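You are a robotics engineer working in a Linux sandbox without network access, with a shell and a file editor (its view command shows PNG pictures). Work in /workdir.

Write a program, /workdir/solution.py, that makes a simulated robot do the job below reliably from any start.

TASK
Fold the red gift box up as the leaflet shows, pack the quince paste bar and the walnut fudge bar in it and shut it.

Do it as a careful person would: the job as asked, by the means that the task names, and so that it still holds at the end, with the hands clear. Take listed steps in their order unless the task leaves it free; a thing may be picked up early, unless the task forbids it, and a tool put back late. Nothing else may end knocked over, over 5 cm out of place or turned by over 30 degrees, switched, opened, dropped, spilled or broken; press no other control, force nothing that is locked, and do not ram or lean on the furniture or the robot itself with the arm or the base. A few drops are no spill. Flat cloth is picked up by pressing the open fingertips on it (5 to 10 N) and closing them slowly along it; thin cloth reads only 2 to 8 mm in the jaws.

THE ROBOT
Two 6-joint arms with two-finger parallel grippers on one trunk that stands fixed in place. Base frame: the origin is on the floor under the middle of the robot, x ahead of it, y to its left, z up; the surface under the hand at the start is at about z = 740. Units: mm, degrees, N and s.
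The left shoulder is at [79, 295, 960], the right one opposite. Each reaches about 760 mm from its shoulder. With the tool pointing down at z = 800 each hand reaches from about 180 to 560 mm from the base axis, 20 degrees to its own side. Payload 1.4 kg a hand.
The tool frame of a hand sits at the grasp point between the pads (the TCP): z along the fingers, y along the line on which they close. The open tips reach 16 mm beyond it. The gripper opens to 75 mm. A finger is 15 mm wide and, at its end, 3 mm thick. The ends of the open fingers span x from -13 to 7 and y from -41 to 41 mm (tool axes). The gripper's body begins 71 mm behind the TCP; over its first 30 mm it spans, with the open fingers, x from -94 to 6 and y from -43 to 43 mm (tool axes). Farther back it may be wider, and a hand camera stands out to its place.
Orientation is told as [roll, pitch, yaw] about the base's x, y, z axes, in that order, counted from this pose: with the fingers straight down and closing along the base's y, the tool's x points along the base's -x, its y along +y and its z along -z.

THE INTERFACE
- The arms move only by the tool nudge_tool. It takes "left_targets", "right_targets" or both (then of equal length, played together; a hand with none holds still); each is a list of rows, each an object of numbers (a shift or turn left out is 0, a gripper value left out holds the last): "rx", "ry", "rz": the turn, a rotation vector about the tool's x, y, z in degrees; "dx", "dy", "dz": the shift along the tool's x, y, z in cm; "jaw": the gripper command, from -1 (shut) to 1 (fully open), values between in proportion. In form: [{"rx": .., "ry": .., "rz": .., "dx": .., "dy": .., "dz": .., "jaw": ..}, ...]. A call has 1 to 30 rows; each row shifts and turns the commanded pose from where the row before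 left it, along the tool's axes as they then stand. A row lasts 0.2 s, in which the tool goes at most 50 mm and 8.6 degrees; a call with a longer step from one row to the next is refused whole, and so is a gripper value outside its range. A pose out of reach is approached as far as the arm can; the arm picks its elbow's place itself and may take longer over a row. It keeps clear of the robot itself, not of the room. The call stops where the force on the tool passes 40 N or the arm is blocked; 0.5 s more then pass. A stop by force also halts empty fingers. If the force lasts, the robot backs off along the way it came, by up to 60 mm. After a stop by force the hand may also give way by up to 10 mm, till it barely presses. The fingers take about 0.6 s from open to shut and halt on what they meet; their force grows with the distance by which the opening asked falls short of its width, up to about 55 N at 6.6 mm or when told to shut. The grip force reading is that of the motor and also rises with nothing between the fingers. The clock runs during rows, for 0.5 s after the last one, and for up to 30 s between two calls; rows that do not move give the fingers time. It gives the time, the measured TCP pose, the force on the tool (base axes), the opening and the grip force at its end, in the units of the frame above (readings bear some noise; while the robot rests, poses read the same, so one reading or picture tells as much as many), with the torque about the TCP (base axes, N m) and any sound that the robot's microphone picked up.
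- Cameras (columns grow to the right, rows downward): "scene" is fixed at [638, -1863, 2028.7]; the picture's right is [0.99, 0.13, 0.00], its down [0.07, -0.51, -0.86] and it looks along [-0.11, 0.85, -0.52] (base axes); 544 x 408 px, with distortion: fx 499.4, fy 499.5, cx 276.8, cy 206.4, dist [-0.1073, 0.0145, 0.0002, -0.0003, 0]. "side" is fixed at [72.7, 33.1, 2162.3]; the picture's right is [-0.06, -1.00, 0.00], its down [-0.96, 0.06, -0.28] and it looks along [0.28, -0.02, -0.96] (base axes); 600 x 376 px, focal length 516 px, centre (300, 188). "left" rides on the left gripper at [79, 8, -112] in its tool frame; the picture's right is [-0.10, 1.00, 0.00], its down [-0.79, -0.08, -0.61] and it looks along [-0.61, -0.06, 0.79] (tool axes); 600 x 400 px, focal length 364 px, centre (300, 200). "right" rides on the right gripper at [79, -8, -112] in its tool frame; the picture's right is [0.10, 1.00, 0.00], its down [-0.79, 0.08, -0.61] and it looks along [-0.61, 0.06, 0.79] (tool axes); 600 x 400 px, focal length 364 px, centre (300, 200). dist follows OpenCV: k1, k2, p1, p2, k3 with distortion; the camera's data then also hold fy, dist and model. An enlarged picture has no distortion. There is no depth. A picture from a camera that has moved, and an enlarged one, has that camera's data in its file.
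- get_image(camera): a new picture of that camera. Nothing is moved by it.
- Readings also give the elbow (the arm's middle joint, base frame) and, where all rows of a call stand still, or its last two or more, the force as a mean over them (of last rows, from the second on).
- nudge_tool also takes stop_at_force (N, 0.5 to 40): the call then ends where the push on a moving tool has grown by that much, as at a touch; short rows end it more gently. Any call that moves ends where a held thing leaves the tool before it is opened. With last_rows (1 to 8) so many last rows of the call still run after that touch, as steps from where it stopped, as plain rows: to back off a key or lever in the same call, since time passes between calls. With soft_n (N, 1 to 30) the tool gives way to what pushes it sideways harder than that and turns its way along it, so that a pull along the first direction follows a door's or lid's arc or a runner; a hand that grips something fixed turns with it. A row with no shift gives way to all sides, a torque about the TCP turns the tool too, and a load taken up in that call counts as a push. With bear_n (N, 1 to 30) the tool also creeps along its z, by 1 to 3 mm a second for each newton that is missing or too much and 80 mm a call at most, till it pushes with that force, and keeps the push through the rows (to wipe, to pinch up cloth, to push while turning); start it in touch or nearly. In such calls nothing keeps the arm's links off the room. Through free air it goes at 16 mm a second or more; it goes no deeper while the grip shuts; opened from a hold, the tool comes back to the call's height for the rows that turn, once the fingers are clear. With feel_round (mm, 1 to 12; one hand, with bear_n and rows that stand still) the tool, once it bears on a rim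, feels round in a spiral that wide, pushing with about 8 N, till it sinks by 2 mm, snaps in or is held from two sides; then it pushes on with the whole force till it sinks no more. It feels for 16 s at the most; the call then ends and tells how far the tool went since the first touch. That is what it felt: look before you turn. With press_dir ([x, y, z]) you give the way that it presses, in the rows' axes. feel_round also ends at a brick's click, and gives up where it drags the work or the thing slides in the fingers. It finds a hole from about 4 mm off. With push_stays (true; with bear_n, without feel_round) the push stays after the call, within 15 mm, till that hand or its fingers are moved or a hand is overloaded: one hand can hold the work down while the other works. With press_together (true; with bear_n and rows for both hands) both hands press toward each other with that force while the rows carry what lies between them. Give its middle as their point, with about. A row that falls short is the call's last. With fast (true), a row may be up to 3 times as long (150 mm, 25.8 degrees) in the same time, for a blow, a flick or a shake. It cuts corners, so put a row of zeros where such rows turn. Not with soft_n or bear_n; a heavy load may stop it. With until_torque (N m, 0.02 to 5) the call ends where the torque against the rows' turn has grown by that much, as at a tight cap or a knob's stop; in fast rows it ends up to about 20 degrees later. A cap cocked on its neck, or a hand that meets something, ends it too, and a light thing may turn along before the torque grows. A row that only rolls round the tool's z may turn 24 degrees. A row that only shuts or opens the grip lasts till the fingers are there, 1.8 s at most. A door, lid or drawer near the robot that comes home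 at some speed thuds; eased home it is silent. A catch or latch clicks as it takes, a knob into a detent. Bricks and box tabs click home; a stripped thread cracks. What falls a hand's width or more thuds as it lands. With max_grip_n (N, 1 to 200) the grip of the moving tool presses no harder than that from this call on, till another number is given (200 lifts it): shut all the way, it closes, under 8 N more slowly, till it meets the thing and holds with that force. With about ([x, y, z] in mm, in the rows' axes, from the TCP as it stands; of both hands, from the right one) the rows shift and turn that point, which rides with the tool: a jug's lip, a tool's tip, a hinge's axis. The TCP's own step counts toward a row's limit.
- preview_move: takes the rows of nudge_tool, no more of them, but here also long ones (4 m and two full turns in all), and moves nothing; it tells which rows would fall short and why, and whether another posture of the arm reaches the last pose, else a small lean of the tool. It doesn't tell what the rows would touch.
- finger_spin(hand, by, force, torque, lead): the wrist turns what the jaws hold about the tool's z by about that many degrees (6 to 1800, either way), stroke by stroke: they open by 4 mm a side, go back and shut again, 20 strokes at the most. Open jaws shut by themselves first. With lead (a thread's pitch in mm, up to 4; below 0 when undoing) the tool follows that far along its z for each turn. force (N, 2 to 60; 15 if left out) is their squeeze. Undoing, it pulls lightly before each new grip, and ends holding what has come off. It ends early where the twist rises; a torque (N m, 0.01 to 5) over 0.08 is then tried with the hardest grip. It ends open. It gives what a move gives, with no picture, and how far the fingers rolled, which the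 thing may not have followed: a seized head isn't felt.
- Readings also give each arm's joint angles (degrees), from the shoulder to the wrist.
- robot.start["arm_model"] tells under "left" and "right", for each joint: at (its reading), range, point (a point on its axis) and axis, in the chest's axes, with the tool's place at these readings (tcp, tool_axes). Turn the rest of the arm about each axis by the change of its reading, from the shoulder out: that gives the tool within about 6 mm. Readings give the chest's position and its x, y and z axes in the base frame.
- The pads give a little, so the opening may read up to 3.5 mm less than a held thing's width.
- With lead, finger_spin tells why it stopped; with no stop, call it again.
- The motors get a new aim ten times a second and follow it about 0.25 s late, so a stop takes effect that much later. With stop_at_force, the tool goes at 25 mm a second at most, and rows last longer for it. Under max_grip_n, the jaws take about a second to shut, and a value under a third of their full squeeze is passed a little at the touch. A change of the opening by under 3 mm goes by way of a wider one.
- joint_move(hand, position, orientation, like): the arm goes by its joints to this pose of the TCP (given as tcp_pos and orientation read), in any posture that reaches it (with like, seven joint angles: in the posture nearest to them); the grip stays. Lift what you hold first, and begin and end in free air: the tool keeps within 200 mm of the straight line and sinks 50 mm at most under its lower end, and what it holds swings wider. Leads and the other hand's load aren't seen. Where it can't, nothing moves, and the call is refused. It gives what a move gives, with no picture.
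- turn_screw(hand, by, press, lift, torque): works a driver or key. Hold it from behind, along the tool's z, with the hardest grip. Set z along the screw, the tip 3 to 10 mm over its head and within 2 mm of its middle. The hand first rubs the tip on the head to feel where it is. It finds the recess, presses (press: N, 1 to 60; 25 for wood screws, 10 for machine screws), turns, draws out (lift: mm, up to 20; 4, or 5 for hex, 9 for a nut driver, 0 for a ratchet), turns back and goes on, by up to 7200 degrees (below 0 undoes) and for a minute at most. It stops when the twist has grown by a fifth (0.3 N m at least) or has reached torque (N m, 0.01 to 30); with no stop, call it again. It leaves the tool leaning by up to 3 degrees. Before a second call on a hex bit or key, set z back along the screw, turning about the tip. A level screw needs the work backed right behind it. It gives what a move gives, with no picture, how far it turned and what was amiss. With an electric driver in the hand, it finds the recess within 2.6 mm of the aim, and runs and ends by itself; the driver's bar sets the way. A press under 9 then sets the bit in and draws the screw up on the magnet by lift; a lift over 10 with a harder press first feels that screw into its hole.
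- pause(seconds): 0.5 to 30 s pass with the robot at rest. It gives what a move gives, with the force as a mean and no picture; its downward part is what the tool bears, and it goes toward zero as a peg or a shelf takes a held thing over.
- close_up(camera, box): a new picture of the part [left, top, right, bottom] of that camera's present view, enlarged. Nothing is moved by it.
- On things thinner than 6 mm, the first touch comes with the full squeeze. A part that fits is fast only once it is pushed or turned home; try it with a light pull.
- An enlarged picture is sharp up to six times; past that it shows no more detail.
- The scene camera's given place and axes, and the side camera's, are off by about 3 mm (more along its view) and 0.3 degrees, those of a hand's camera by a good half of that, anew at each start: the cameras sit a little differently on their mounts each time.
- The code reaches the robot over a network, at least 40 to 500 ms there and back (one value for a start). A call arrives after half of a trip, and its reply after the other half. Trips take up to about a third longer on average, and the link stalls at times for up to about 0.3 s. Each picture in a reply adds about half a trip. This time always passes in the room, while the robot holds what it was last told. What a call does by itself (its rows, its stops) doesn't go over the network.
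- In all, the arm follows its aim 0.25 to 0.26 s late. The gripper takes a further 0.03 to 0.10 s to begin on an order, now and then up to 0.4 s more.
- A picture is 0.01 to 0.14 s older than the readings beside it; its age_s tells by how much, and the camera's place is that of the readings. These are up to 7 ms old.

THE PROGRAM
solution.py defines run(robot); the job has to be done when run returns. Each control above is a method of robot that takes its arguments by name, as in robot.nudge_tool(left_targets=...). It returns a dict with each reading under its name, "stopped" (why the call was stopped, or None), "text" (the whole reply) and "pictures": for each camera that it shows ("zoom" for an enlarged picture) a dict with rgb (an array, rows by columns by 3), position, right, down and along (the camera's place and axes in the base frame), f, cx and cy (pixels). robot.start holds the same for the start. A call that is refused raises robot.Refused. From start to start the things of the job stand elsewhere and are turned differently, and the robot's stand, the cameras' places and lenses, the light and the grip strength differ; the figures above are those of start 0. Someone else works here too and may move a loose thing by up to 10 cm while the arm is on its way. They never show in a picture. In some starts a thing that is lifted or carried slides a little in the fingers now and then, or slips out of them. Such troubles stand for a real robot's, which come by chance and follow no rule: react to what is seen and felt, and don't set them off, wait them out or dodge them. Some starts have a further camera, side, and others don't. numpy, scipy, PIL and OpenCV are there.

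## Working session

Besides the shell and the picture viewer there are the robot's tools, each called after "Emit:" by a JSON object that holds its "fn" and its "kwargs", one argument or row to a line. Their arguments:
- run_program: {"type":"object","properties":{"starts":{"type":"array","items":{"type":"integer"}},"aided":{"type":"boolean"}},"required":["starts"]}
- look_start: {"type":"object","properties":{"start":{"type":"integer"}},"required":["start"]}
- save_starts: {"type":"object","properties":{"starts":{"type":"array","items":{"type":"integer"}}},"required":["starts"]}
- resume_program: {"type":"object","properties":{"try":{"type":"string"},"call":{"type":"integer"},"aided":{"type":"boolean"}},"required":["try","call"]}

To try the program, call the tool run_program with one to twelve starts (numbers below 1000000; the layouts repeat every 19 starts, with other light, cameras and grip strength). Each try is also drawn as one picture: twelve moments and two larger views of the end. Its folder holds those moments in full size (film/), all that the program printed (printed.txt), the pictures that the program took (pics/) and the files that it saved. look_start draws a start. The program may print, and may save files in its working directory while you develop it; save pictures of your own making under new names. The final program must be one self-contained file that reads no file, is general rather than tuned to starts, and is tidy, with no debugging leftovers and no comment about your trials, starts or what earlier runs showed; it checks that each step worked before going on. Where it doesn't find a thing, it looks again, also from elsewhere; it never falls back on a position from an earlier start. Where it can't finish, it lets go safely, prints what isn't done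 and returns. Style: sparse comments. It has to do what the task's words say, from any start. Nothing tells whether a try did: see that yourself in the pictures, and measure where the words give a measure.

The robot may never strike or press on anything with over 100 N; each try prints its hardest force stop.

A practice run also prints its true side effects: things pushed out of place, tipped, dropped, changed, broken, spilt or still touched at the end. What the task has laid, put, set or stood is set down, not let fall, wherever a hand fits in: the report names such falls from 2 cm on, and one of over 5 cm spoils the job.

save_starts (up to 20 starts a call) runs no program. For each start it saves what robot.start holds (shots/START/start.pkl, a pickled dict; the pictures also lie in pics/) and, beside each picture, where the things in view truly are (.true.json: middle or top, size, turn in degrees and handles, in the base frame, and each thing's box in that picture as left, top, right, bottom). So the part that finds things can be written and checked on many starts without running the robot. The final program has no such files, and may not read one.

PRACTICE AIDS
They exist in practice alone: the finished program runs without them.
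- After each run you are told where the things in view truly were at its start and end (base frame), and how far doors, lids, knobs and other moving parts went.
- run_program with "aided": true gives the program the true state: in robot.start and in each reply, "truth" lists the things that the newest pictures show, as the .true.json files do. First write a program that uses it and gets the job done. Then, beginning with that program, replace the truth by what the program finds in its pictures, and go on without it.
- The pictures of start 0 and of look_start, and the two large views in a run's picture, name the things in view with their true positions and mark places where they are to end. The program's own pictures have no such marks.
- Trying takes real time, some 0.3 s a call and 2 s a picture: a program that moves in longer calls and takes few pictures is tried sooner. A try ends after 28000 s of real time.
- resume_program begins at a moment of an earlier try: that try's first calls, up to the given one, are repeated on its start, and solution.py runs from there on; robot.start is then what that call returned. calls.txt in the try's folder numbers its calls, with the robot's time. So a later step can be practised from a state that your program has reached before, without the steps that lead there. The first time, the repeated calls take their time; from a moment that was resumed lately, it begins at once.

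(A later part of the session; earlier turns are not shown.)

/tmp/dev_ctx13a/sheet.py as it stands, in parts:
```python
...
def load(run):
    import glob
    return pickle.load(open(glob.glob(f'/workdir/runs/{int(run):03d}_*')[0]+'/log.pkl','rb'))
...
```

Emit:
{"fn": "run_program", "kwargs": {
  "starts": [20,37],
  "aided": true
}}

```text
start 20: the program ran to its end; ended at 862 s after 374 calls; force stops 2, the hardest at 40 N; side effects: none; picture: runs/084_start20/film.png
truly, at the start (base frame, mm): red gift box middle [463.0, 174.0, 741.0], turned -92.0 degrees; quince paste bar middle [502.0, 528.0, 749.0], turned -118.0 degrees; red gift box inside top [467.0, 173.0, 743.0], turned -92.0 degrees; walnut fudge bar middle [557.0, -298.0, 749.0], turned 82.0 degrees; red gift box left inner wall middle [472.0, 366.0, 741.0], turned to 0.0 degrees (shut 90.0, open 0.0); red gift box left front ear middle [383.0, 286.0, 741.0], turned to -0.0 degrees (shut 90.0, open 0.0); red gift box left wall top middle [470.0, 330.0, 741.0], turned to 0.0 degrees (shut 90.0, open 0.0); red gift box left outer wall middle [469.0, 294.0, 741.0], turned to -0.0 degrees (shut 90.0, open 0.0)
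truly, at the end (base frame, mm): red gift box middle [432.0, -7.0, 741.0], turned -90.0 degrees; quince paste bar middle [441.0, 1.0, 752.0], turned 92.0 degrees; red gift box inside top [436.0, -7.0, 743.0], turned -90.0 degrees; walnut fudge bar middle [441.0, -6.0, 771.0], turned -91.0 degrees; red gift box right wall top middle [432.0, -93.0, 807.0], turned to 87.0 degrees (shut 90.0, open 0.0); red gift box left wall top middle [432.0, 78.0, 807.0], turned to 80.2 degrees (shut 90.0, open 0.0); red gift box right front ear middle [399.0, -92.0, 775.0], turned to 89.5 degrees (shut 90.0, open 0.0); red gift box left front ear middle [399.0, 78.0, 775.0], turned to 89.5 degrees (shut 90.0, open 0.0); red gift box right lid wing middle [433.0, -84.0, 780.0], turned to 90.5 degrees (shut 90.0, open 0.0); red gift box right outer wall middle [432.0, -96.0, 774.0], turned to 89.6 degrees (shut 90.0, open 0.0); red gift box right inner wall middle [432.0, -89.0, 775.0], turned to 92.3 degrees (shut 90.0, open 0.0); red gift box left lid wing middle [434.0, 70.0, 780.0], turned to 89.1 degrees (shut 90.0, open 0.0); red gift box left outer wall middle [432.0, 81.0, 774.0], turned to 89.6 degrees (shut 90.0, open 0.0); red gift box left inner wall middle [432.0, 74.0, 776.0], turned to 99.1 degrees (shut 90.0, open 0.0); red gift box right back ear middle [461.0, -92.0, 772.0], turned to 89.5 degrees (shut 90.0, open 0.0); red gift box left back ear middle [462.0, 78.0, 772.0], turned to 89.5 degrees (shut 90.0, open 0.0)
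truly, parts that move: red gift box left inner wall turns from 90 (shut) to 0 (open) degrees: 0 at the start, 0 to 110.5 on the way, 99.1 at the end; red gift box left front ear turns from 90 (shut) to 0 (open) degrees: -0 at the start, -27.9 to 157.6 on the way, 89.5 at the end; red gift box left wall top turns from 90 (shut) to 0 (open) degrees: 0 at the start, 0 to 94.1 on the way, 80.2 at the end; red gift box left outer wall turns from 90 (shut) to 0 (open) degrees: -0 at the start, -0 to 89.9 on the way, 89.6 at the end; red gift box front wall turns from 90 (shut) to 0 (open) degrees: 0 at the start, 0 to 146.7 on the way, 85.1 at the end; red gift box left back ear turns from 90 (shut) to 0 (open) degrees: 0 at the start, -29 to 143.1 on the way, 89.5 at the end; red gift box right front ear turns from 90 (shut) to 0 (open) degrees: -0 at the start, -27.9 to 155.8 on the way, 89.5 at the end; red gift box back wall turns from 90 (shut) to 0 (open) degrees: -0 at the start, -0.4 to 147.4 on the way, 91 at the end
 | topL=80 front=86 fearR=89 back=85 outerR=90 topR=87 wingL=89 bearR=89 innerR=92 lid=0.9 wingR=154 tuck=9 box 432,-9,742 -91 0
lid free l 343 tip (-82 49 239) err (1 1 5) F (1 0 -2) w25.4 | topL=80 front=86 fearR=89 back=85 outerR=90 topR=87 wingL=89 bearR=89 innerR=92 lid=1.4 wingR=90 tuck=1.2 box 433,-9,741 -91 0
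see 346 sh 0.88/894 at 427 -2 -90 d -6 7 1.0 back=85 lid=0(-1) tuck=3(+2) wingR=90(-1)
MARK bend_tuck 346 t 803.3 real 1593
tuck gripped l 348 tip (-31 55 185) err (-1 0 3) F (-3 -6 0) w2.2 | innerL=99 fearL=90 topL=80 outerL=90 bearL=89 back=85 topR=87 wingL=89 bearR=89 lid=3 wingR=90 tuck=9 box 435,-9,741 -91 0
lid held l 349 tip (-32 60 182) err (-1 0 5) F (-2 -6 8) w2.2 | innerL=99 fearL=90 topL=80 outerL=90 bearL=89 back=85 topR=87 wingL=89 bearR=89 lid=1.2 wingR=90 tuck=9 box 435,-9,742 -91 0
tuck l 350 tip (-34 67 165) err (1 1 0) F (-1 -3 5) w2.2 | innerL=99 fearL=90 topL=80 outerL=90 front=86 bearL=89 back=85 topR=87 wingL=89 lid=0.7 wingR=90 tuck=100 box 435,-9,747 -91 6
lid free l 354 tip (-81 -9 209) err (1 1 2) F (3 1 -1) w25.0 | innerL=99 fearL=90 topL=80 outerL=90 front=86 bearL=89 back=85 topR=87 wingL=89 lid=1.4 wingR=90 tuck=57 box 433,-9,741 -90 0
see 357 sh 0.87/1008 at 429 -2 -89 d -4 7 0.5 back=85 lid=1(-1) tuck=57(-1)
MARK shut_lid 357 t 831.1 real 1661
astride l 359 tip (-15 67 164) err (-2 -5 -2) F (0 4 5) w61.0 | innerL=99 topL=80 outerL=90 front=86 bearL=90 back=86 topR=87 wingL=89 bearR=89 lid=15 wingR=90 tuck=96 box 433,-9,741 -90 0
gathered l 360 tip (-15 39 140) err (-1 -8 2) F (1 4 3) w35.4 | innerL=99 fearL=90 topL=80 outerL=90 front=86 bearL=90 back=86 topR=87 wingL=89 lid=15 wingR=90 tuck=129 box 433,-9,741 -90 0
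see 361 sh 0.89/379 at 430 -0 -90 d -3 9 0.2 lid=14(-1) tuck=131(+1)
in l 362 tip (-13 -20 87) err (-1 5 8) F (0 1 3) w36.4 | innerL=99 fearL=90 topL=80 outerL=90 front=86 fearR=89 back=91 topR=87 wingL=89 lid=71 wingR=90 tuck=119 box 433,-8,741 -90 0
open l 363 tip (-13 -17 78) err (0 -5 5) F (0 2 4) w74.7 | innerL=99 fearL=90 topL=80 outerL=90 front=85 fearR=90 back=91 topR=87 wingL=89 lid=78 wingR=90 tuck=98 box 432,-7,741 -90 0
see 364 sh 0.85/328 at 428 1 -90 d -4 8 0.3 lid=81(+3) tuck=102(+4)
Starting over: stopped in row 3 (left hand): the force on the tool passed its limit at 40 N (the readings are from after the stop); the commanded pose is now the measured one
see 374 sh 0.89/740 at 426 -1 -89 d -6 6 0.6 back=92 lid=91 tuck=102
The box is folded, packed and shut.
real time 1734.9 calls 374

start 37: the program ran to its end; ended at 474 s after 211 calls; force stops 0; side effects: sweets fudge was dropped, not set down; picture: runs/084_start37/film.png
truly, at the start (base frame, mm): red gift box middle [345.0, 61.0, 741.0], turned -65.0 degrees; quince paste bar middle [288.0, 321.0, 749.0], turned -3.0 degrees; red gift box inside top [349.0, 62.0, 743.0], turned -65.0 degrees; walnut fudge bar middle [330.0, -336.0, 749.0], turned 119.0 degrees; red gift box left back ear middle [377.0, 195.0, 741.0], turned to 0.0 degrees (shut 90.0, open 0.0); red gift box right front ear middle [314.0, -74.0, 741.0], turned to -0.0 degrees (shut 90.0, open 0.0); red gift box left outer wall middle [294.0, 170.0, 741.0], turned to -0.0 degrees (shut 90.0, open 0.0); red gift box left wall top middle [279.0, 203.0, 741.0], turned to 0.0 degrees (shut 90.0, open 0.0); red gift box front wall middle [267.0, 24.0, 741.0], turned to 0.0 degrees (shut 90.0, open 0.0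); red gift box left inner wall middle [264.0, 235.0, 741.0], turned to 0.0 degrees (shut 90.0, open 0.0); red gift box left lid wing middle [458.0, 224.0, 741.0], turned to 0.0 degrees (shut 90.0, open 0.0); red gift box back wall middle [424.0, 97.0, 741.0], turned to -0.0 degrees (shut 90.0, open 0.0); red gift box right outer wall middle [396.0, -49.0, 741.0], turned to -0.0 degrees (shut 90.0, open 0.0); red gift box left front ear middle [222.0, 123.0, 741.0], turned to -0.0 degrees (shut 90.0, open 0.0); red gift box right wall top middle [412.0, -82.0, 741.0], turned to 0.0 degrees (shut 90.0, open 0.0); red gift box lid middle [501.0, 133.0, 741.0], turned to -0.0 degrees (shut 90.0, open 0.0)
truly, at the end (base frame, mm): red gift box middle [392.0, -44.0, 741.0], turned -15.0 degrees; quince paste bar middle [257.0, 374.0, 749.0], turned 42.0 degrees; red gift box inside top [393.0, -40.0, 743.0], turned -15.0 degrees; walnut fudge bar middle [330.0, -326.0, 749.0], turned 178.0 degrees; red gift box tuck flap middle [411.0, 29.0, 939.0], turned to -1.3 degrees (shut 90.0, open 0.0); red gift box left lid wing middle [312.0, 46.0, 858.0], turned to 0.7 degrees (shut 90.0, open 0.0); red gift box lid middle [409.0, 20.0, 858.0], turned to -0.5 degrees (shut 90.0, open 0.0); red gift box left back ear middle [303.0, 43.0, 772.0], turned to -9.6 degrees (shut 90.0, open 0.0); red gift box front wall middle [369.0, -126.0, 749.0], turned to 13.4 degrees (shut 90.0, open 0.0); red gift box left front ear middle [264.0, -97.0, 749.0], turned to 0.1 degrees (shut 90.0, open 0.0); red gift box back wall middle [407.0, 11.0, 774.0], turned to 84.3 degrees (shut 90.0, open 0.0); red gift box right lid wing middle [506.0, -7.0, 858.0], turned to 0.0 degrees (shut 90.0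, open 0.0); red gift box right front ear middle [474.0, -154.0, 749.0], turned to 0.1 degrees (shut 90.0, open 0.0); red gift box left wall top middle [240.0, -3.0, 742.0], turned to 0.0 degrees (shut 90.0, open 0.0); red gift box left outer wall middle [275.0, -12.0, 742.0], turned to 0.1 degrees (shut 90.0, open 0.0); red gift box left inner wall middle [206.0, 7.0, 742.0], turned to -0.0 degrees (shut 90.0, open 0.0)
truly, parts that move: red gift box left back ear turns from 90 (shut) to 0 (open) degrees: 0 at the start, -22.4 to 0.2 on the way, -9.6 at the end; red gift box right front ear turns from 90 (shut) to 0 (open) degrees: -0 at the start, -0 to 0.2 on the way, 0.1 at the end; red gift box left outer wall turns from 90 (shut) to 0 (open) degrees: -0 at the start, -0 to 4.1 on the way, 0.1 at the end; red gift box left wall top turns from 90 (shut) to 0 (open) degrees: 0 at the start, 0 to 0 on the way, 0 at the end; red gift box front wall turns from 90 (shut) to 0 (open) degrees: 0 at the start, 0 to 35.7 on the way, 13.4 at the end; red gift box left inner wall turns from 90 (shut) to 0 (open) degrees: 0 at the start, 0 to 0 on the way, -0 at the end; red gift box left lid wing turns from 90 (shut) to 0 (open) degrees: 0 at the start, 0 to 0.8 on the way, 0.7 at the end; red gift box back wall turns from 90 (shut) to 0 (open) degrees: -0 at the start, -0.4 to 144.6 on the way, 84.3 at the end
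-12 front=13 wingL=0.7 back=141 lid=-10 bearR=-12 box 392,-44,741 -15 0
pushed 144 l 135 tip (-31 22 29) err (6 -2 3) F (-5 7 17) w0.1 | bearL=-16 front=13 wingL=0.7 back=143 lid=-12 bearR=-16 box 392,-44,741 -15 0
pushed 146 l 136 tip (-31 21 28) err (6 -1 4) F (-3 8 17) w0.1 | bearL=-19 front=13 wingL=0.7 back=144 lid=-13 bearR=-19 box 392,-44,741 -15 0
held 146 l 138 tip (-30 21 28) err (6 -1 4) F (-3 9 14) w0.1 | bearL=-22 front=13 wingL=0.7 back=145 lid=-14 bearR=-22 box 392,-44,741 -15 0
back off l 141 tip (-32 152 84) err (2 0 1) F (-1 0 -2) w0.1 | bearL=-10 front=13 wingL=0.7 back=84 lid=-0.5 tuck=-1.3 bearR=-10 box 392,-44,741 -15 0
see 145 sh 0.75/543 at 389 -31 -14 d -3 13 1.5 back=85(+1) front=13(-0) lid=-2(-1) bearL=-9(+1) bearR=-9
MARK raise_front_wall 145 t 302.5 real 464
Starting over: the left hand cannot reach [311.  -6. 829.] miss 0 q [ 62.  18. 118.  13. 117.  36.] low 123
see 155 sh 0.78/539 at 389 -30 -13 d -3 14 1.5 back=85(+1) front=13(-0) lid=-1(-1) fearL=1(+1) fearR=1(+1)
Starting over: the left hand cannot reach [311.  -5. 829.] miss 0 q [ 62.  18. 118.  13. 117.  36.] low 123
see 165 sh 0.76/533 at 389 -31 -13 d -3 13 1.5 back=85(+1) front=13(-1) lid=-1(-1) fearL=1(+1) fearR=1(+1)
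Starting over: the left hand cannot reach [311.  -5. 829.] miss 0 q [ 62.  18. 118.  13. 117.  36.] low 123
see 175 sh 0.78/539 at 389 -30 -13 d -3 14 1.6 back=85(+1) front=13(-1) lid=-1(-1) fearL=1(+1) fearR=1(+1)
Starting over: the left hand cannot reach [311.  -5. 829.] miss 0 q [ 62.  18. 118.  13. 117.  36.] low 123
see 185 sh 0.77/531 at 389 -30 -14 d -3 14 1.5 back=85(+1) front=13(-1) lid=-1(-1) fearL=1(+1) fearR=2(+1)
Starting over: the left hand cannot reach [311.  -5. 829.] miss 0 q [ 62.  18. 118.  13. 117.  36.] low 123
see 195 sh 0.79/545 at 389 -30 -13 d -3 14 1.5 back=85(+1) front=13(-0) lid=-1(-1) fearL=1(+1) fearR=1(+1)
Starting over: the left hand cannot reach [311.  -5. 829.] miss 0 q [ 62.  18. 118.  13. 117.  36.] low 123
see 205 sh 0.76/530 at 389 -30 -13 d -3 14 1.5 back=85(+1) front=13(-1) lid=-1(-1) fearL=1(+1) fearR=2(+1)
Stopped: could not raise the front wall. Not done: raise the front wall; turn the box; fold the right ears in; fold the left ears in; raise the left outer wall; lock the left inner wall; raise the right outer wall; lock the right inner wall; let go of the base; pack the quince paste bar; pack the walnut fudge bar; bend the left wing; bend the right wing; bend the tuck; shut the lid.
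real time 726.7 calls 211
```

```bash
cd /workdir; cut -c1-210 runs/084_start37/printed.txt | head -75
```

```text
== lean right 2 [ 330. -330. 1005.]
== lean right 4 [ 295. -330. 1005.]
cal {'x': np.float64(339.46898903129784), 'y': np.float64(72.63642637666757), 'yaw': np.float64(-63.21388811396192)} ([345.0, 61.0, 741.0], -65.0, 0) [[-1.7, 0.8, -0.0, 4.6, 1.8, 4.8, 8.7, 0.5, 2.5, -0.4, -1.5,
{'quince paste bar': (array([269.8, 332. , 740. ]), 0, np.float32(0.81), ([288.0, 321.0, 749.0], -3.0)), 'walnut fudge bar': (array([ 331.7, -324.7,  740. ]), 122, np.float32(0.51), ([330.0, -336.0, 749.0], 119
MARK clear_quince_paste_bar_away 40 t 80.7 real 109
bar 42 quince moved 2 at 270 332 -1 ([288.0, 321.0, 749.0], -3.0)
coaxed l 44 tip (-254 70 72) err (0 1 -2) F (-1 -1 -3) w0.2 |  box 345,61,741 -65 0
bar 46 quince moved 99 at 266 358 18 ([283.0, 348.0, 749.0], 17.0)
bar 48 quince moved 4 at 265 360 19 ([283.0, 348.0, 749.0], 17.0)
coaxed l 50 tip (-309 84 71) err (-2 2 -1) F (1 0 -2) w0.0 |  box 345,61,741 -65 0
bar 52 quince moved 106 at 268 336 2 ([282.0, 321.0, 749.0], -1.0)
bar 54 quince moved 5 at 266 333 2 ([282.0, 321.0, 749.0], -1.0)
coaxed l 56 tip (-259 67 71) err (1 1 -1) F (-1 0 -3) w0.0 |  box 345,61,741 -65 0
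bar 58 quince moved 99 at 258 359 22 ([274.0, 350.0, 749.0], 20.0)
bar 60 quince moved 3 at 256 361 22 ([274.0, 350.0, 749.0], 20.0)
coaxed l 62 tip (-299 77 72) err (1 1 -2) F (-1 0 -2) w0.1 |  box 345,61,741 -65 0
bar 64 quince moved 97 at 239 383 43 ([257.0, 374.0, 749.0], 42.0)
Starting over: the quince paste bar cannot be taken
see 73 sh 0.90/537 at 338 72 -63 d -7 11 1.6 
MARK clear_walnut_fudge_bar_away 73 t 149.2 real 195
bar 75 walnut moved 6 at 335 -326 123 ([330.0, -336.0, 749.0], 119.0)
over bar r 77 tip (345 -174 33) err (1 1 -1) F (0 0 -2) w74.8 |  box 345,61,741 -65 0
bar 78 walnut moved 5 at 337 -327 122 ([330.0, -336.0, 749.0], 119.0)
gripped r 80 tip (345 -174 6) err (3 2 1) F (0 1 3) w51.7 |  box 345,61,741 -65 0
down r 83 tip (389 -203 6) err (4 3 1) F (-1 0 6) w51.7 |  box 345,61,741 -65 0
bar 85 walnut moved 353 at 413 -394 73 ([293.0, -375.0, 820.0], 162.0)
see 89 sh 0.89/538 at 339 72 -63 d -6 11 1.7 
MARK lay_blank_ready 89 t 178.4 real 238
slide l 91 tip (-111 227 16) err (3 -3 0) F (0 0 1) w0.0 |  box 345,61,741 -65 0
slide r 91 tip (135 -65 14) err (2 0 2) F (1 0 3) w0.0 |  box 345,61,741 -65 0
glance 93 0 gain 0 of 174403
slide l 94 tip (-101 220 0) err (4 -5 -2) F (0 7 3) w0.0 |  box 348,65,742 -64 0
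slide r 94 tip (126 -60 3) err (6 -5 -5) F (1 -4 1) w0.0 |  box 348,65,742 -64 0
slide l 95 tip (-102 218 -1) err (-19 0 -1) F (4 3 0) w0.0 |  box 284,-37,742 -45 0
slide r 95 tip (201 105 3) err (25 12 -5) F (0 2 5) w0.0 |  box 284,-37,742 -45 0
slide l 96 tip (-136 219 83) err (1 4 -3) F (0 -1 -2) w0.0 |  box 284,-37,742 -45 0
slide r 96 tip (237 109 78) err (4 3 2) F (-2 -2 -2) w0.0 |  box 284,-37,742 -45 0
see 99 sh 0.76/457 at 280 -28 -43 d -4 9 2.0 
see 102 sh 0.69/432 at 281 -28 -43 d -3 9 2.0 
slide l 104 tip (-107 230 14) err (1 -1 2) F (0 -1 1) w0.0 |  box 284,-37,742 -45 0
slide r 104 tip (140 -61 13) err (0 3 3) F (1 -1 1) w0.0 |  box 284,-37,742 -45 0
glance 106 0 gain 0 of 183856
slide l 107 tip (-100 217 -2) err (-2 6 0) F (-5 1 1) w0.0 |  box 284,-38,742 -45 0
slide r 107 tip (133 -53 0) err (2 2 -2) F (2 -5 3) w0.0 |  box 284,-38,742 -45 0
slide l 108 tip (-97 226 -1) err (-7 1 -1) F (3 0 0) w0.0 | outerR=0.5 box 395,-43,742 -15 0
slide r 108 tip (136 -43 3) err (9 7 -5) F (2 0 4) w0.0 | outerR=0.5 box 395,-43,742 -15 0
slide l 109 tip (-116 238 83) err (1 0 -3) F (0 0 -3) w0.0 | outerR=0.5 box 395,-43,742 -15 0
slide r 109 tip (153 -47 79) err (3 1 1) F (0 1 -2) w0.0 | outerR=0.5 box 395,-43,742 -15 0
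see 112 sh 0.77/524 at 391 -31 -13 d -4 12 2.3 
MARK raise_back_wall 112 t 221.8 real 310
glance 115 0 gain 0 of 85844
hold r 116 tip (-36 -65 1) err (2 2 -2) F (-2 -6 29) w0.0 |  box 395,-42,741 -15 0
engaged l 118 tip (-50 287 -2) err (2 2 0) F (-2 5 5) w75.4 |  box 395,-42,742 -15 0
scoop up l 119 tip (-49 282 49) err (2 -4 -1) F (-3 8 -2) w75.4 | back=5 lid=9 tuck=4 box 395,-42,742 -15 0
scoop l 120 tip (-46 303 27) err (-3 0 -1) F (0 -1 1) w75.4 | wingL=0.8 tuck=1.0 box 395,-42,742 -15 0
engaged l 122 tip (-51 286 -2) err (3 3 0) F (-3 5 1) w75.4 | wingL=0.8 tuck=1.0 box 395,-42,742 -15 0
under l 123 tip (-48 273 34) err (2 -6 1) F (-4 -2 1) w75.4 | front=3 wingL=0.8 back=4 lid=4 tuck=1.5 box 395,-42,744 -15 3
whole l 125 tip (-45 173 238) err (1 4 -3) F (0 2 -2) w75.4 | outerL=4 front=36 wingL=0.8 back=12 outerR=4 lid=10 tuck=2.5 box 393,-52,773 -15 36
hold r 129 tip (-27 2 1) err (-6 -5 -2) F (-2 -7 22) w0.0 | outerL=0.7 front=13 wingL=0.7 back=13 outerR=0.7 lid=10 tuck=3 box 391,-44,741 -15 0
curl top l 130 tip (-38 27 211) err (3 3 0) F (-2 4 -2) w75.4 | outerL=0.7 front=13 wingL=0.7 back=92 outerR=0.7 lid=10 tuck=4 box 392,-44,741 -15 0
curl off l 131 tip (-41 184 26) err (0 -1 1) F (0 0 2) w0.1 | outerL=0.7 front=13 wingL=0.7 back=43 outerR=0.7 lid=0.8 tuck=1.4 box 392,-44,741 -15 0
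pushed 134 l 132 tip (-30 27 36) err (5 -1 3) F (-4 4 7) w0.1 | bearL=-1.2 front=13 wingL=0.7 back=135 lid=-2.8 bearR=-1.2 box 392,-44,741 -15 0
pushed 140 l 133 tip (-30 24 32) err (6 -4 0) F (-6 6 14) w0.1 | bearL=-9 front=13 wingL=0.7 back=140 lid=-8 bearR=-9 box 392,-44,741 -15 0
pushed 142 l 134 tip (-30 23 30) err (6 -3 1) F (-4 7 15) w0.1 | bearL=-12 front=13 wingL=0.7 back=141 lid=-10 bearR=-12 box 392,-44,741 -15 0
pushed 144 l 135 tip (-31 22 29) err (6 -2 3) F (-5 7 17) w0.1 | bearL=-16 front=13 wingL=0.7 back=143 lid=-12 bearR=-16 box 392,-44,741 -15 0
pushed 146 l 136 tip (-31 21 28) err (6 -1 4) F (-3 8 17) w0.1 | bearL=-19 front=13 wingL=0.7 back=144 lid=-13 bearR=-19 box 392,-44,741 -15 0
held 146 l 138 tip (-30 21 28) err (6 -1 4) F (-3 9 14) w0.1 | bearL=-22 front=13 wingL=0.7 back=145 lid=-14 bearR=-22 box 392,-44,741 -15 0
back off l 141 tip (-32 152 84) err (2 0 1) F (-1 0 -2) w0.1 | bearL=-10 front=13 wingL=0.7 back=84 lid=-0.5 tuck=-1.3 bearR=-10 box 392,-44,741 -15 0
see 145 sh 0.75/543 at 389 -31 -14 d -3 13 1.5 back=85(+1) front=13(-0) lid=-2(-1) bearL=-9(+1) bearR=-9
MARK raise_front_wall 145 t 302.5 real 464
Starting over: the left hand cannot reach [311.  -6. 829.] miss 0 q [ 62.  18. 118.  13. 117.  36.] low 123
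see 155 sh 0.78/539 at 389 -30 -13 d -3 14 1.5 back=85(+1) front=13(-0) lid=-1(-1) fearL=1(+1) fearR=1(+1)
Starting over: the left hand cannot reach [311.  -5. 829.] miss 0 q [ 62.  18. 118.  13. 117.  36.] low 123
see 165 sh 0.76/533 at 389 -31 -13 d -3 13 1.5 back=85(+1) front=13(-1) lid=-1(-1) fearL=1(+1) fearR=1(+1)
Starting over: the left hand cannot reach [311.  -5. 829.] miss 0 q [ 62.  18. 118.  13. 117.  36.] low 123
```

```bash
cd /workdir && grep -E "^(see|glance|cal|bar|MARK|Start|==|\{|home|down|over|gripped|packed)" runs/084_start20/printed.txt | sed -E 's/\|.*box/| box/' | cut -c1-260
```

```text
cal {'x': np.float64(455.0792863593766), 'y': np.float64(181.1886459874248), 'yaw': np.float64(-91.92312073749528)} ([463.0, 174.0, 741.0], -92.0, 0) [[-1.0, 0.5, -0.3, 2.3, -1.3, -1.3, 0.6, 3.1, -0.4, 0.1, -0.8, -0.0, 0.6, 0.6, -0.2, -0.1, -0.1, -0.1], [0.3, 
{'quince paste bar': (array([491.7, 536.7, 740. ]), 62, np.float32(0.83), ([502.0, 528.0, 749.0], -118.0)), 'walnut fudge bar': (array([ 558.7, -289.6,  740. ]), 82, np.float32(0.49), ([557.0, -298.0, 749.0], 82.0))}
MARK clear_quince_paste_bar_away 31 t 66.4 real 89
MARK clear_walnut_fudge_bar_away 31 t 66.4 real 89
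bar 33 walnut moved 11 at 555 -288 84 ([557.0, -298.0, 749.0], 82.0)
over bar r 35 tip (461 101 28) err (-2 7 4) F (0 -1 -2) w74.7 | box 463,174,741 -92 0
bar 36 walnut moved 11 at 555 -286 82 ([557.0, -298.0, 749.0], 82.0)
gripped r 38 tip (456 107 8) err (1 1 -1) F (0 -1 3) w51.7 | box 463,174,741 -92 0
down r 41 tip (592 63 8) err (0 2 -1) F (0 0 4) w51.7 | box 463,174,741 -92 0
bar 46 walnut moved 121 at 488 -412 -15 ([485.0, -418.0, 749.0], 164.0)
see 50 sh 0.95/495 at 456 182 -92 d -7 8 0.2 
MARK lay_blank_ready 50 t 98.0 real 132
glance 54 4 gain 1402 of 192518
see 60 sh 0.92/527 at 442 38 -95 d -7 8 0.8 
glance 64 0 gain 0 of 154605
see 70 sh 0.89/550 at 393 62 -119 d -6 7 1.2 
see 73 sh 0.90/568 at 393 60 -119 d -6 5 1.0 
glance 77 10 gain 1172 of 168582
see 83 sh 0.87/600 at 405 52 -127 d -6 7 0.6 
see 86 sh 0.87/582 at 406 51 -127 d -5 6 0.6 
glance 90 3 gain 1422 of 171507
see 96 sh 0.86/632 at 414 60 -144 d -5 7 0.6 
see 99 sh 0.87/656 at 414 59 -144 d -5 6 0.6 
glance 103 3 gain 2317 of 165195
see 109 sh 0.84/593 at 431 45 -167 d -6 6 0.9 
MARK raise_back_wall 109 t 208.0 real 321
glance 112 3 gain 218 of 83549
see 142 sh 0.84/621 at 432 45 -167 d -5 6 0.2 back=87(+0) front=12(-1) lid=-1(-1) bearL=-13 bearR=-14(-0)
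MARK raise_front_wall 142 t 284.0 real 473
glance 146 12 gain 2963 of 165864
see 160 sh 0.94/749 at 431 47 -167 d -6 8 0.1 back=75(-0) front=88(+1) lid=0(-0) fearL=-13(+0) fearR=-12(+1)
MARK turn_box 160 t 327.4 real 557
gripped r 162 tip (49 -62 48) err (0 -3 0) F (3 1 4) w2.4 | box 437,40,741 -167 0
see 167 sh 0.94/713 at 425 -1 -89 d -5 7 0.6 back=74 front=86 lid=1
MARK fold_right_ears_in 167 t 348.3 real 597
glance 171 4 gain 5937 of 150395
see 180 sh 0.96/186 at 428 0 -90 d -3 8 0.2 front=76(+0) back=68(-0) fearR=91(-1) bearR=89(-1)
MARK fold_left_ears_in 180 t 391.1 real 675
see 184 sh 0.96/599 at 425 -1 -89 d -5 7 0.9 front=76 back=68
glance 188 8 gain 943 of 123888
see 197 sh 0.97/199 at 426 -1 -89 d -5 6 1.0 front=74(-0) back=67(-0) fearL=91(-1) bearL=83(-0)
MARK raise_left_outer_wall 197 t 439.9 real 764
see 214 sh 0.81/189 at 429 -0 -89 d -3 7 1.1 front=86(-1) back=86(+1) outerL=45(-0)
MARK lock_left_inner_wall 214 t 488.6 real 870
home l 220 tip (-89 -8 29) err (-2 -6 -3) F (4 4 0) w8.7 | box 434,-6,742 -90 0
down l 223 tip (-88 -14 22) err (-1 0 4) F (0 -2 22) w9.1 | box 434,-5,741 -90 0 heard: click, click
see 227 sh 0.80/159 at 429 0 -89 d -5 5 1.4 front=86(-1) back=87(+2) outerL=91(+1) innerL=100(+1)
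MARK raise_right_outer_wall 227 t 520.1 real 950
see 231 sh 0.91/836 at 426 1 -90 d -5 7 1.0 front=86 back=85
glance 235 8 gain 1883 of 122398
see 249 sh 0.81/179 at 430 4 -91 d -2 11 0.0 front=86(-0) back=85(+0) outerR=42
MARK lock_right_inner_wall 249 t 570.9 real 1068
home r 255 tip (77 -10 26) err (-2 -1 0) F (0 2 0) w8.3 | box 434,-7,741 -90 0
Starting over: stopped in row 6 (right hand): the force on the tool passed its limit at 40 N (the readings are from after the stop); the commanded pose is now the measured one
see 267 sh 0.87/833 at 422 -3 -91 d -6 7 0.2 front=86 back=85 outerR=89(-0) innerR=100(-3)
glance 271 4 gain 1700 of 122874
see 276 sh 0.92/131 at 424 -3 -91 d -4 7 0.6 front=87(+1) back=85(-0) outerR=88(-2) innerR=100(+8)
MARK let_go_of_base 276 t 635.0 real 1218
see 280 sh 0.87/834 at 421 -2 -90 d -5 7 0.9 back=85 lid=0(+1) tuck=-0(+1)
MARK pack_quince_paste_bar 280 t 643.9 real 1238
bar 282 quince moved 3 at 492 536 62 ([502.0, 528.0, 749.0], -118.0)
over bar l 284 tip (-544 57 35) err (-1 0 -3) F (3 -6 0) w74.7 | box 426,-9,741 -91 0
bar 285 quince moved 4 at 492 537 63 ([502.0, 528.0, 749.0], -118.0)
gripped l 287 tip (-546 58 6) err (-1 -1 1) F (0 2 4) w51.7 | box 426,-9,741 -91 0
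over box l 291 tip (-8 -7 84) err (1 3 6) F (2 3 -2) w51.7 | box 426,-9,741 -91 0
glance 292 8 gain 172 of 21096
down l 293 tip (-10 5 17) err (3 -1 -2) F (0 -1 1) w51.7 | box 426,-9,741 -91 0
packed l 295 tip (-159 -48 153) err (2 2 -3) F (1 3 1) w57.8 | box 426,-9,741 -91 0
see 298 sh 0.87/832 at 421 -2 -90 d -5 7 0.7 back=85 lid=0(+1) tuck=0(+1)
MARK pack_walnut_fudge_bar 298 t 682.7 real 1315
bar 300 walnut moved 7 at 486 -410 -16 ([485.0, -418.0, 749.0], 164.0)
over bar r 302 tip (400 64 30) err (0 2 2) F (1 0 -1) w75.2 | box 426,-9,741 -91 0
bar 303 walnut moved 2 at 486 -412 -16 ([485.0, -418.0, 749.0], 164.0)
gripped r 305 tip (400 65 7) err (2 1 0) F (0 0 5) w51.5 | box 426,-9,741 -91 0
over box r 309 tip (-9 -4 90) err (2 -1 0) F (0 -2 -3) w51.5 | box 426,-9,741 -91 0
glance 310 3 gain 155 of 17005
down r 311 tip (-7 2 34) err (0 -1 0) F (-1 0 1) w51.5 | box 426,-9,741 -91 0
packed r 313 tip (145 -41 152) err (-1 -2 -2) F (-2 3 1) w58.2 | box 426,-9,741 -91 0
see 316 sh 0.89/852 at 421 -2 -90 d -5 7 0.8 back=85 lid=1(+1) tuck=-0(+0)
MARK bend_left_wing 316 t 719.0 real 1384
see 331 sh 0.87/859 at 424 -2 -90 d -5 7 0.6 back=85 lid=1 tuck=3(+1) wingL=89(-0)
MARK bend_right_wing 331 t 760.8 real 1489
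see 346 sh 0.88/894 at 427 -2 -90 d -6 7 1.0 back=85 lid=0(-1) tuck=3(+2) wingR=90(-1)
MARK bend_tuck 346 t 803.3 real 1593
see 357 sh 0.87/1008 at 429 -2 -89 d -4 7 0.5 back=85 lid=1(-1) tuck=57(-1)
MARK shut_lid 357 t 831.1 real 1661
see 361 sh 0.89/379 at 430 -0 -90 d -3 9 0.2 lid=14(-1) tuck=131(+1)
see 364 sh 0.85/328 at 428 1 -90 d -4 8 0.3 lid=81(+3) tuck=102(+4)
Starting over: stopped in row 3 (left hand): the force on the tool passed its limit at 40 N (the readings are from after the stop); the commanded pose is now the measured one
see 374 sh 0.89/740 at 426 -1 -89 d -6 6 0.6 back=92 lid=91 tuck=102
```

View /workdir/runs/084_start20/film.png

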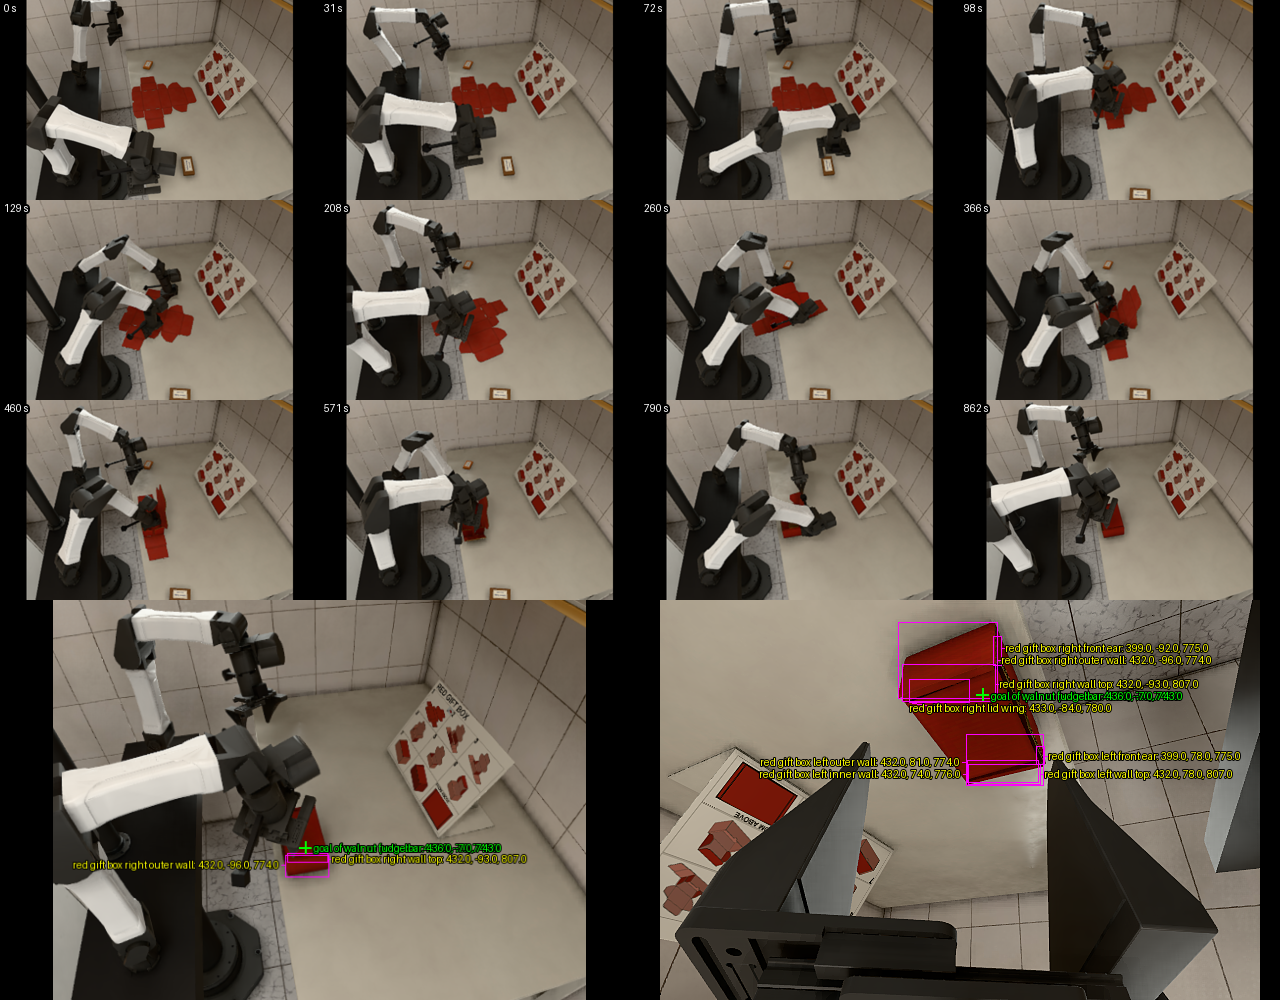

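```bash
cd /workdir && grep -E "^(slide)" runs/084_start20/printed.txt | cut -c1-150; sed -n '/MARK lock_right/,/MARK let_go/p' runs/084_start20/printed.txt | sed -E 's/(front|back|fear.|bear.|...erL|topL|wing.|lid|tuck)=[-0-9.]+ //g' | cut -c1-200; python3 - <<'E'
import pickle,numpy as np
L=pickle.load(open('runs/084_start20/log.pkl','rb'))
for i in (256,257,258,259,363,365,366):
    n,k,r=L[i]; h='right' if i<300 else 'left'
    print(i,n,{a:(len(b) if isinstance(b,list) else b) for a,b in k.items()},r.get(h+'_tcp_pos'),r.get(h+'_wrist_force'),r.get(h+'_width'),[l for l in r['text'].split('\n') if 'stop' in l or 'heard' in l or 'back' in l])
    if h+'_targets' in k: print(np.round([[x[c] for c in ('dx','dy','dz')] for x in k[h+'_targets']],2).tolist())
E
grep "^cal" runs/084_start*/printed.txt | cut -c100-
```

```text
slide l 52 tip (-156 60 14) err (0 -1 2) F (1 0 1) w0.1 |  box 463,174,741 -92 0
slide r 52 tip (139 -74 14) err (1 1 2) F (0 1 1) w0.0 |  box 463,174,741 -92 0
slide l 55 tip (-144 56 0) err (-4 -1 -2) F (-4 -6 4) w0.1 |  box 463,174,741 -92 0
slide r 55 tip (138 -75 0) err (-6 6 -2) F (-3 4 1) w0.0 |  box 463,174,741 -92 0
slide l 56 tip (-142 55 2) err (1 4 -4) F (-1 7 3) w0.1 |  box 452,34,742 -96 0
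slide r 56 tip (140 -41 2) err (8 -5 -4) F (-2 4 1) w0.0 |  box 452,34,742 -96 0
slide l 57 tip (-158 63 78) err (-1 3 2) F (-1 -3 -2) w0.1 |  box 449,30,742 -96 0
slide r 57 tip (157 -50 82) err (0 1 -2) F (0 -1 -1) w0.0 |  box 449,30,742 -96 0
slide l 62 tip (-154 -77 14) err (1 1 2) F (0 0 2) w0.0 |  box 449,30,742 -96 0
slide r 62 tip (109 121 15) err (-2 2 1) F (2 -2 1) w0.1 |  box 449,30,742 -96 0
slide l 65 tip (-140 -70 2) err (-7 -5 -4) F (-2 -4 1) w0.0 |  box 450,29,742 -97 0
slide r 65 tip (97 115 0) err (1 4 -2) F (6 -2 3) w0.1 |  box 450,29,742 -97 0
slide l 66 tip (-140 91 2) err (0 42 -4) F (-4 -3 12) w0.0 |  box 403,54,742 -118 0
slide r 66 tip (142 54 -1) err (18 -3 -1) F (-3 1 -1) w0.1 |  box 403,54,742 -118 0
slide l 67 tip (-164 133 79) err (3 2 1) F (0 -2 -3) w0.0 |  box 399,55,742 -120 0
slide r 67 tip (171 52 83) err (0 5 -3) F (0 -1 -2) w0.1 |  box 399,55,742 -120 0
slide l 75 tip (-149 -78 12) err (1 1 4) F (-1 1 2) w0.0 |  box 399,55,742 -120 0
slide r 75 tip (84 223 15) err (-1 -1 1) F (0 0 2) w0.0 |  box 399,55,742 -120 0
slide l 78 tip (-139 -72 1) err (-6 -9 -3) F (1 -5 0) w0.0 |  box 403,48,742 -121 0
slide r 78 tip (76 213 0) err (-5 -3 -2) F (7 1 6) w0.0 |  box 403,48,742 -121 0
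slide l 79 tip (-133 83 6) err (-15 -11 -8) F (-1 3 3) w0.0 |  box 409,43,742 -128 0
slide r 79 tip (191 134 0) err (18 -2 -2) F (-1 2 -1) w0.0 |  box 409,43,742 -128 0
slide l 80 tip (-160 70 80) err (0 0 0) F (0 1 -1) w0.0 |  box 411,45,742 -128 0
slide r 80 tip (225 131 83) err (2 3 -3) F (1 -2 -2) w0.0 |  box 411,45,742 -128 0
slide l 88 tip (-151 -78 15) err (3 1 1) F (-1 0 2) w0.0 |  box 411,45,742 -128 0
slide r 88 tip (84 221 13) err (0 1 3) F (1 0 0) w0.1 |  box 411,45,742 -128 0
slide l 91 tip (-138 -73 1) err (-9 -6 -3) F (1 -6 1) w0.0 |  box 412,38,742 -129 0
slide r 91 tip (75 214 -1) err (-4 -3 -1) F (4 4 6) w0.1 |  box 412,38,742 -129 0
slide l 92 tip (-145 33 6) err (-11 -10 -8) F (-3 4 4) w0.0 | topL=0.7 box 416,47,742 -146 0
slide r 92 tip (140 190 -1) err (26 -1 -1) F (-4 2 -1) w0.1 | topL=0.7 box 416,47,742 -146 0
slide l 93 tip (-161 22 78) err (-1 0 2) F (0 1 -1) w0.0 | topL=0.7 box 419,53,742 -145 0
slide r 93 tip (191 193 81) err (-2 3 -1) F (2 -1 -2) w0.1 | topL=0.7 box 419,53,742 -145 0
slide l 101 tip (-148 -79 14) err (3 2 2) F (-1 1 1) w0.0 | topL=0.7 box 419,53,742 -145 0
slide r 101 tip (87 221 16) err (0 0 0) F (-1 0 1) w0.1 | topL=0.7 box 419,53,742 -145 0
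slide l 104 tip (-137 -69 0) err (-1 0 -2) F (2 -8 2) w0.0 | topL=0.7 box 417,57,742 -146 0
slide r 104 tip (82 215 0) err (-3 6 -2) F (9 0 1) w0.1 | topL=0.7 box 417,57,742 -146 0
slide l 105 tip (-135 -46 6) err (0 -10 -8) F (-5 2 4) w0.0 | topL=0.7 box 435,34,742 -169 0
slide r 105 tip (84 220 -1) err (11 3 -1) F (-4 1 0) w0.1 | topL=0.7 box 435,34,742 -169 0
slide l 106 tip (-141 -64 80) err (-2 3 0) F (2 -1 -2) w0.0 | topL=0.6 box 437,39,742 -168 0
slide r 106 tip (114 236 82) err (-3 2 -2) F (0 -2 -1) w0.1 | topL=0.6 box 437,39,742 -168 0
MARK lock_right_inner_wall 249 t 570.9 real 1068
roll 0 r 251 tip (78 -13 114) err (6 5 -1) F (0 1 -3) w0.3 | outerR=84 topR=14 innerR=9 box 432,-7,741 -91 0
roll 125 r 253 tip (44 -10 37) err (-8 0 7) F (0 -1 3) w64.4 | outerR=88 topR=93 innerR=38 box 433,-7,741 -91 0
roll 160 r 254 tip (63 -8 23) err (-7 -2 2) F (-2 1 4) w27.8 | outerR=89 topR=95 innerR=65 box 433,-7,741 -91 0
home r 255 tip (77 -10 26) err (-2 -1 0) F (0 2 0) w8.3 | outerR=90 topR=69 innerR=111 box 434,-7,741 -90 0
light r 257 tip (76 -9 27) err (0 0 3) F (-1 2 0) w11.7 | outerR=90 topR=69 innerR=107 box 433,-7,741 -91 0
Starting over: stopped in row 6 (right hand): the force on the tool passed its limit at 40 N (the readings are from after the stop); the commanded pose is now the measured one
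see 267 sh 0.87/833 at 422 -3 -91 d -6 7 0.2 outerR=89(-0) innerR=100(-3)
glance 271 4 gain 1700 of 122874
pin l 272 tip (-41 -21 -3) err (-1 2 3) F (-3 -4 25) w0.2 | outerR=90 innerR=103 box 428,-10,741 -91 0
seat r 273 tip (76 -31 59) err (0 3 5) F (1 -3 13) w0.0 | outerR=90 topR=87 innerR=92 box 428,-10,741 -91 0 heard: click, click
seated r 274 tip (108 -33 116) err (-1 5 2) F (-1 0 -1) w0.0 | outerR=90 topR=87 innerR=92 box 428,-10,741 -91 0
see 276 sh 0.92/131 at 424 -3 -91 d -4 7 0.6 front=87(+1) back=85(-0) outerR=88(-2) innerR=100(+8)
MARK let_go_of_base 276 t 635.0 real 1218
256 nudge_tool {'right_targets': 3} [427.1, -84.4, 790.4] [1.7, 1.1, -3.3] 14.4 []
[[0.0, 0.0, 0.0], [0.17, -0.33, -0.66], [-0.12, 0.09, 0.06]]
257 nudge_tool {'right_targets': 6, 'max_grip_n': 5} [426.4, -85.1, 790.3] [2.1, 0.5, 0.5] 11.7 []
[[0.0, 0.0, 0.0], [0.0, 0.0, 0.0], [0.0, 0.0, 0.0], [0.0, 0.0, 0.0], [0.0, 0.0, 0.0], [0.0, 0.0, 0.0]]
258 nudge_tool {'right_targets': 6} [417.0, -87.6, 763.7] [-1.5, -1.1, 2.2] 8.7 ['stops so far: 1, the hardest at 40 N', 'stopped in row 6 (right hand): the force on the tool passed its limit at 40 N (the readings are from after the stop); the commanded pose is now the measured one']
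[[1.69, -0.31, 1.05], [1.71, -0.35, 1.02], [2.03, -0.51, 1.03], [2.05, -0.6, 0.84], [0.03, -0.02, -0.01], [0.0, 0.0, 0.0]]
259 nudge_tool {'left_targets': 2, 'max_grip_n': 200} [417.1, -87.6, 763.9] [-0.1, -0.2, 1.8] 8.7 ['stops so far: 1, the hardest at 40 N']
363 nudge_tool {'left_targets': 9} [377.3, -0.8, 835.2] [1.9, 0.1, 4.3] 74.7 ['stops so far: 1, the hardest at 40 N']
[[-0.84, 0.22, -0.51], [-0.58, 0.24, -0.46], [-0.38, 0.2, -0.33], [0.1, -0.2, 0.02], [0.44, -0.46, 0.31], [-0.17, -0.08, -0.2], [-0.15, -0.07, -0.18], [0.68, -1.07, 1.57], [0.16, 0.08, -0.1]]
365 nudge_tool {'left_targets': 3} [372.8, 1.6, 820.3] [-1.3, 3.1, 4.3] 74.5 ['stops so far: 2, the hardest at 40 N', 'stopped in row 3 (left hand): the force on the tool passed its limit at 40 N (the readings are from after the stop); the commanded pose is now the measured one']
[[1.58, -1.01, 1.09], [1.77, -1.25, 0.95], [0.2, -0.25, -0.1]]
366 nudge_tool {'left_targets': 2, 'max_grip_n': 200} [373.0, 1.5, 820.6] [-0.4, 1.2, 2.8] 74.5 ['stops so far: 2, the hardest at 40 N']
[[0.0, 0.0, 0.0], [0.0, 0.0, 0.0]]
4248), 'yaw': np.float64(-91.92312073749528)} ([463.0, 174.0, 741.0], -92.0, 0) [[-1.0, 0.5, -0.3, 2.3, -1.3, -1.3, 0.6, 3.1, -0.4, 0.1, -0.8, -0.0, 0.6, 0.6, -0.2, -0.1, -0.1, -0.1], [0.3, 1.0, -1.1, 2.0, -1.3, 2.5, 0.2, -4.5, -0.6, -0.2, -0.2, 0.2, 1.8, -0.5, -1.9, -0.1, 0.1, 0.1]]
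66757), 'yaw': np.float64(-63.21388811396192)} ([345.0, 61.0, 741.0], -65.0, 0) [[-1.7, 0.8, -0.0, 4.6, 1.8, 4.8, 8.7, 0.5, 2.5, -0.4, -1.5, -0.1, -0.9, -0.1, 0.7, 0.1, -0.1, -0.1], [1.2, 0.7, -0.6, -2.8, -0.9, 1.7, -7.4, -1.9, 4.7, -0.1, -1.0, -0.1, 1.5, 1.8, -0.3, -0.1, 0.0, -0.1]]
```

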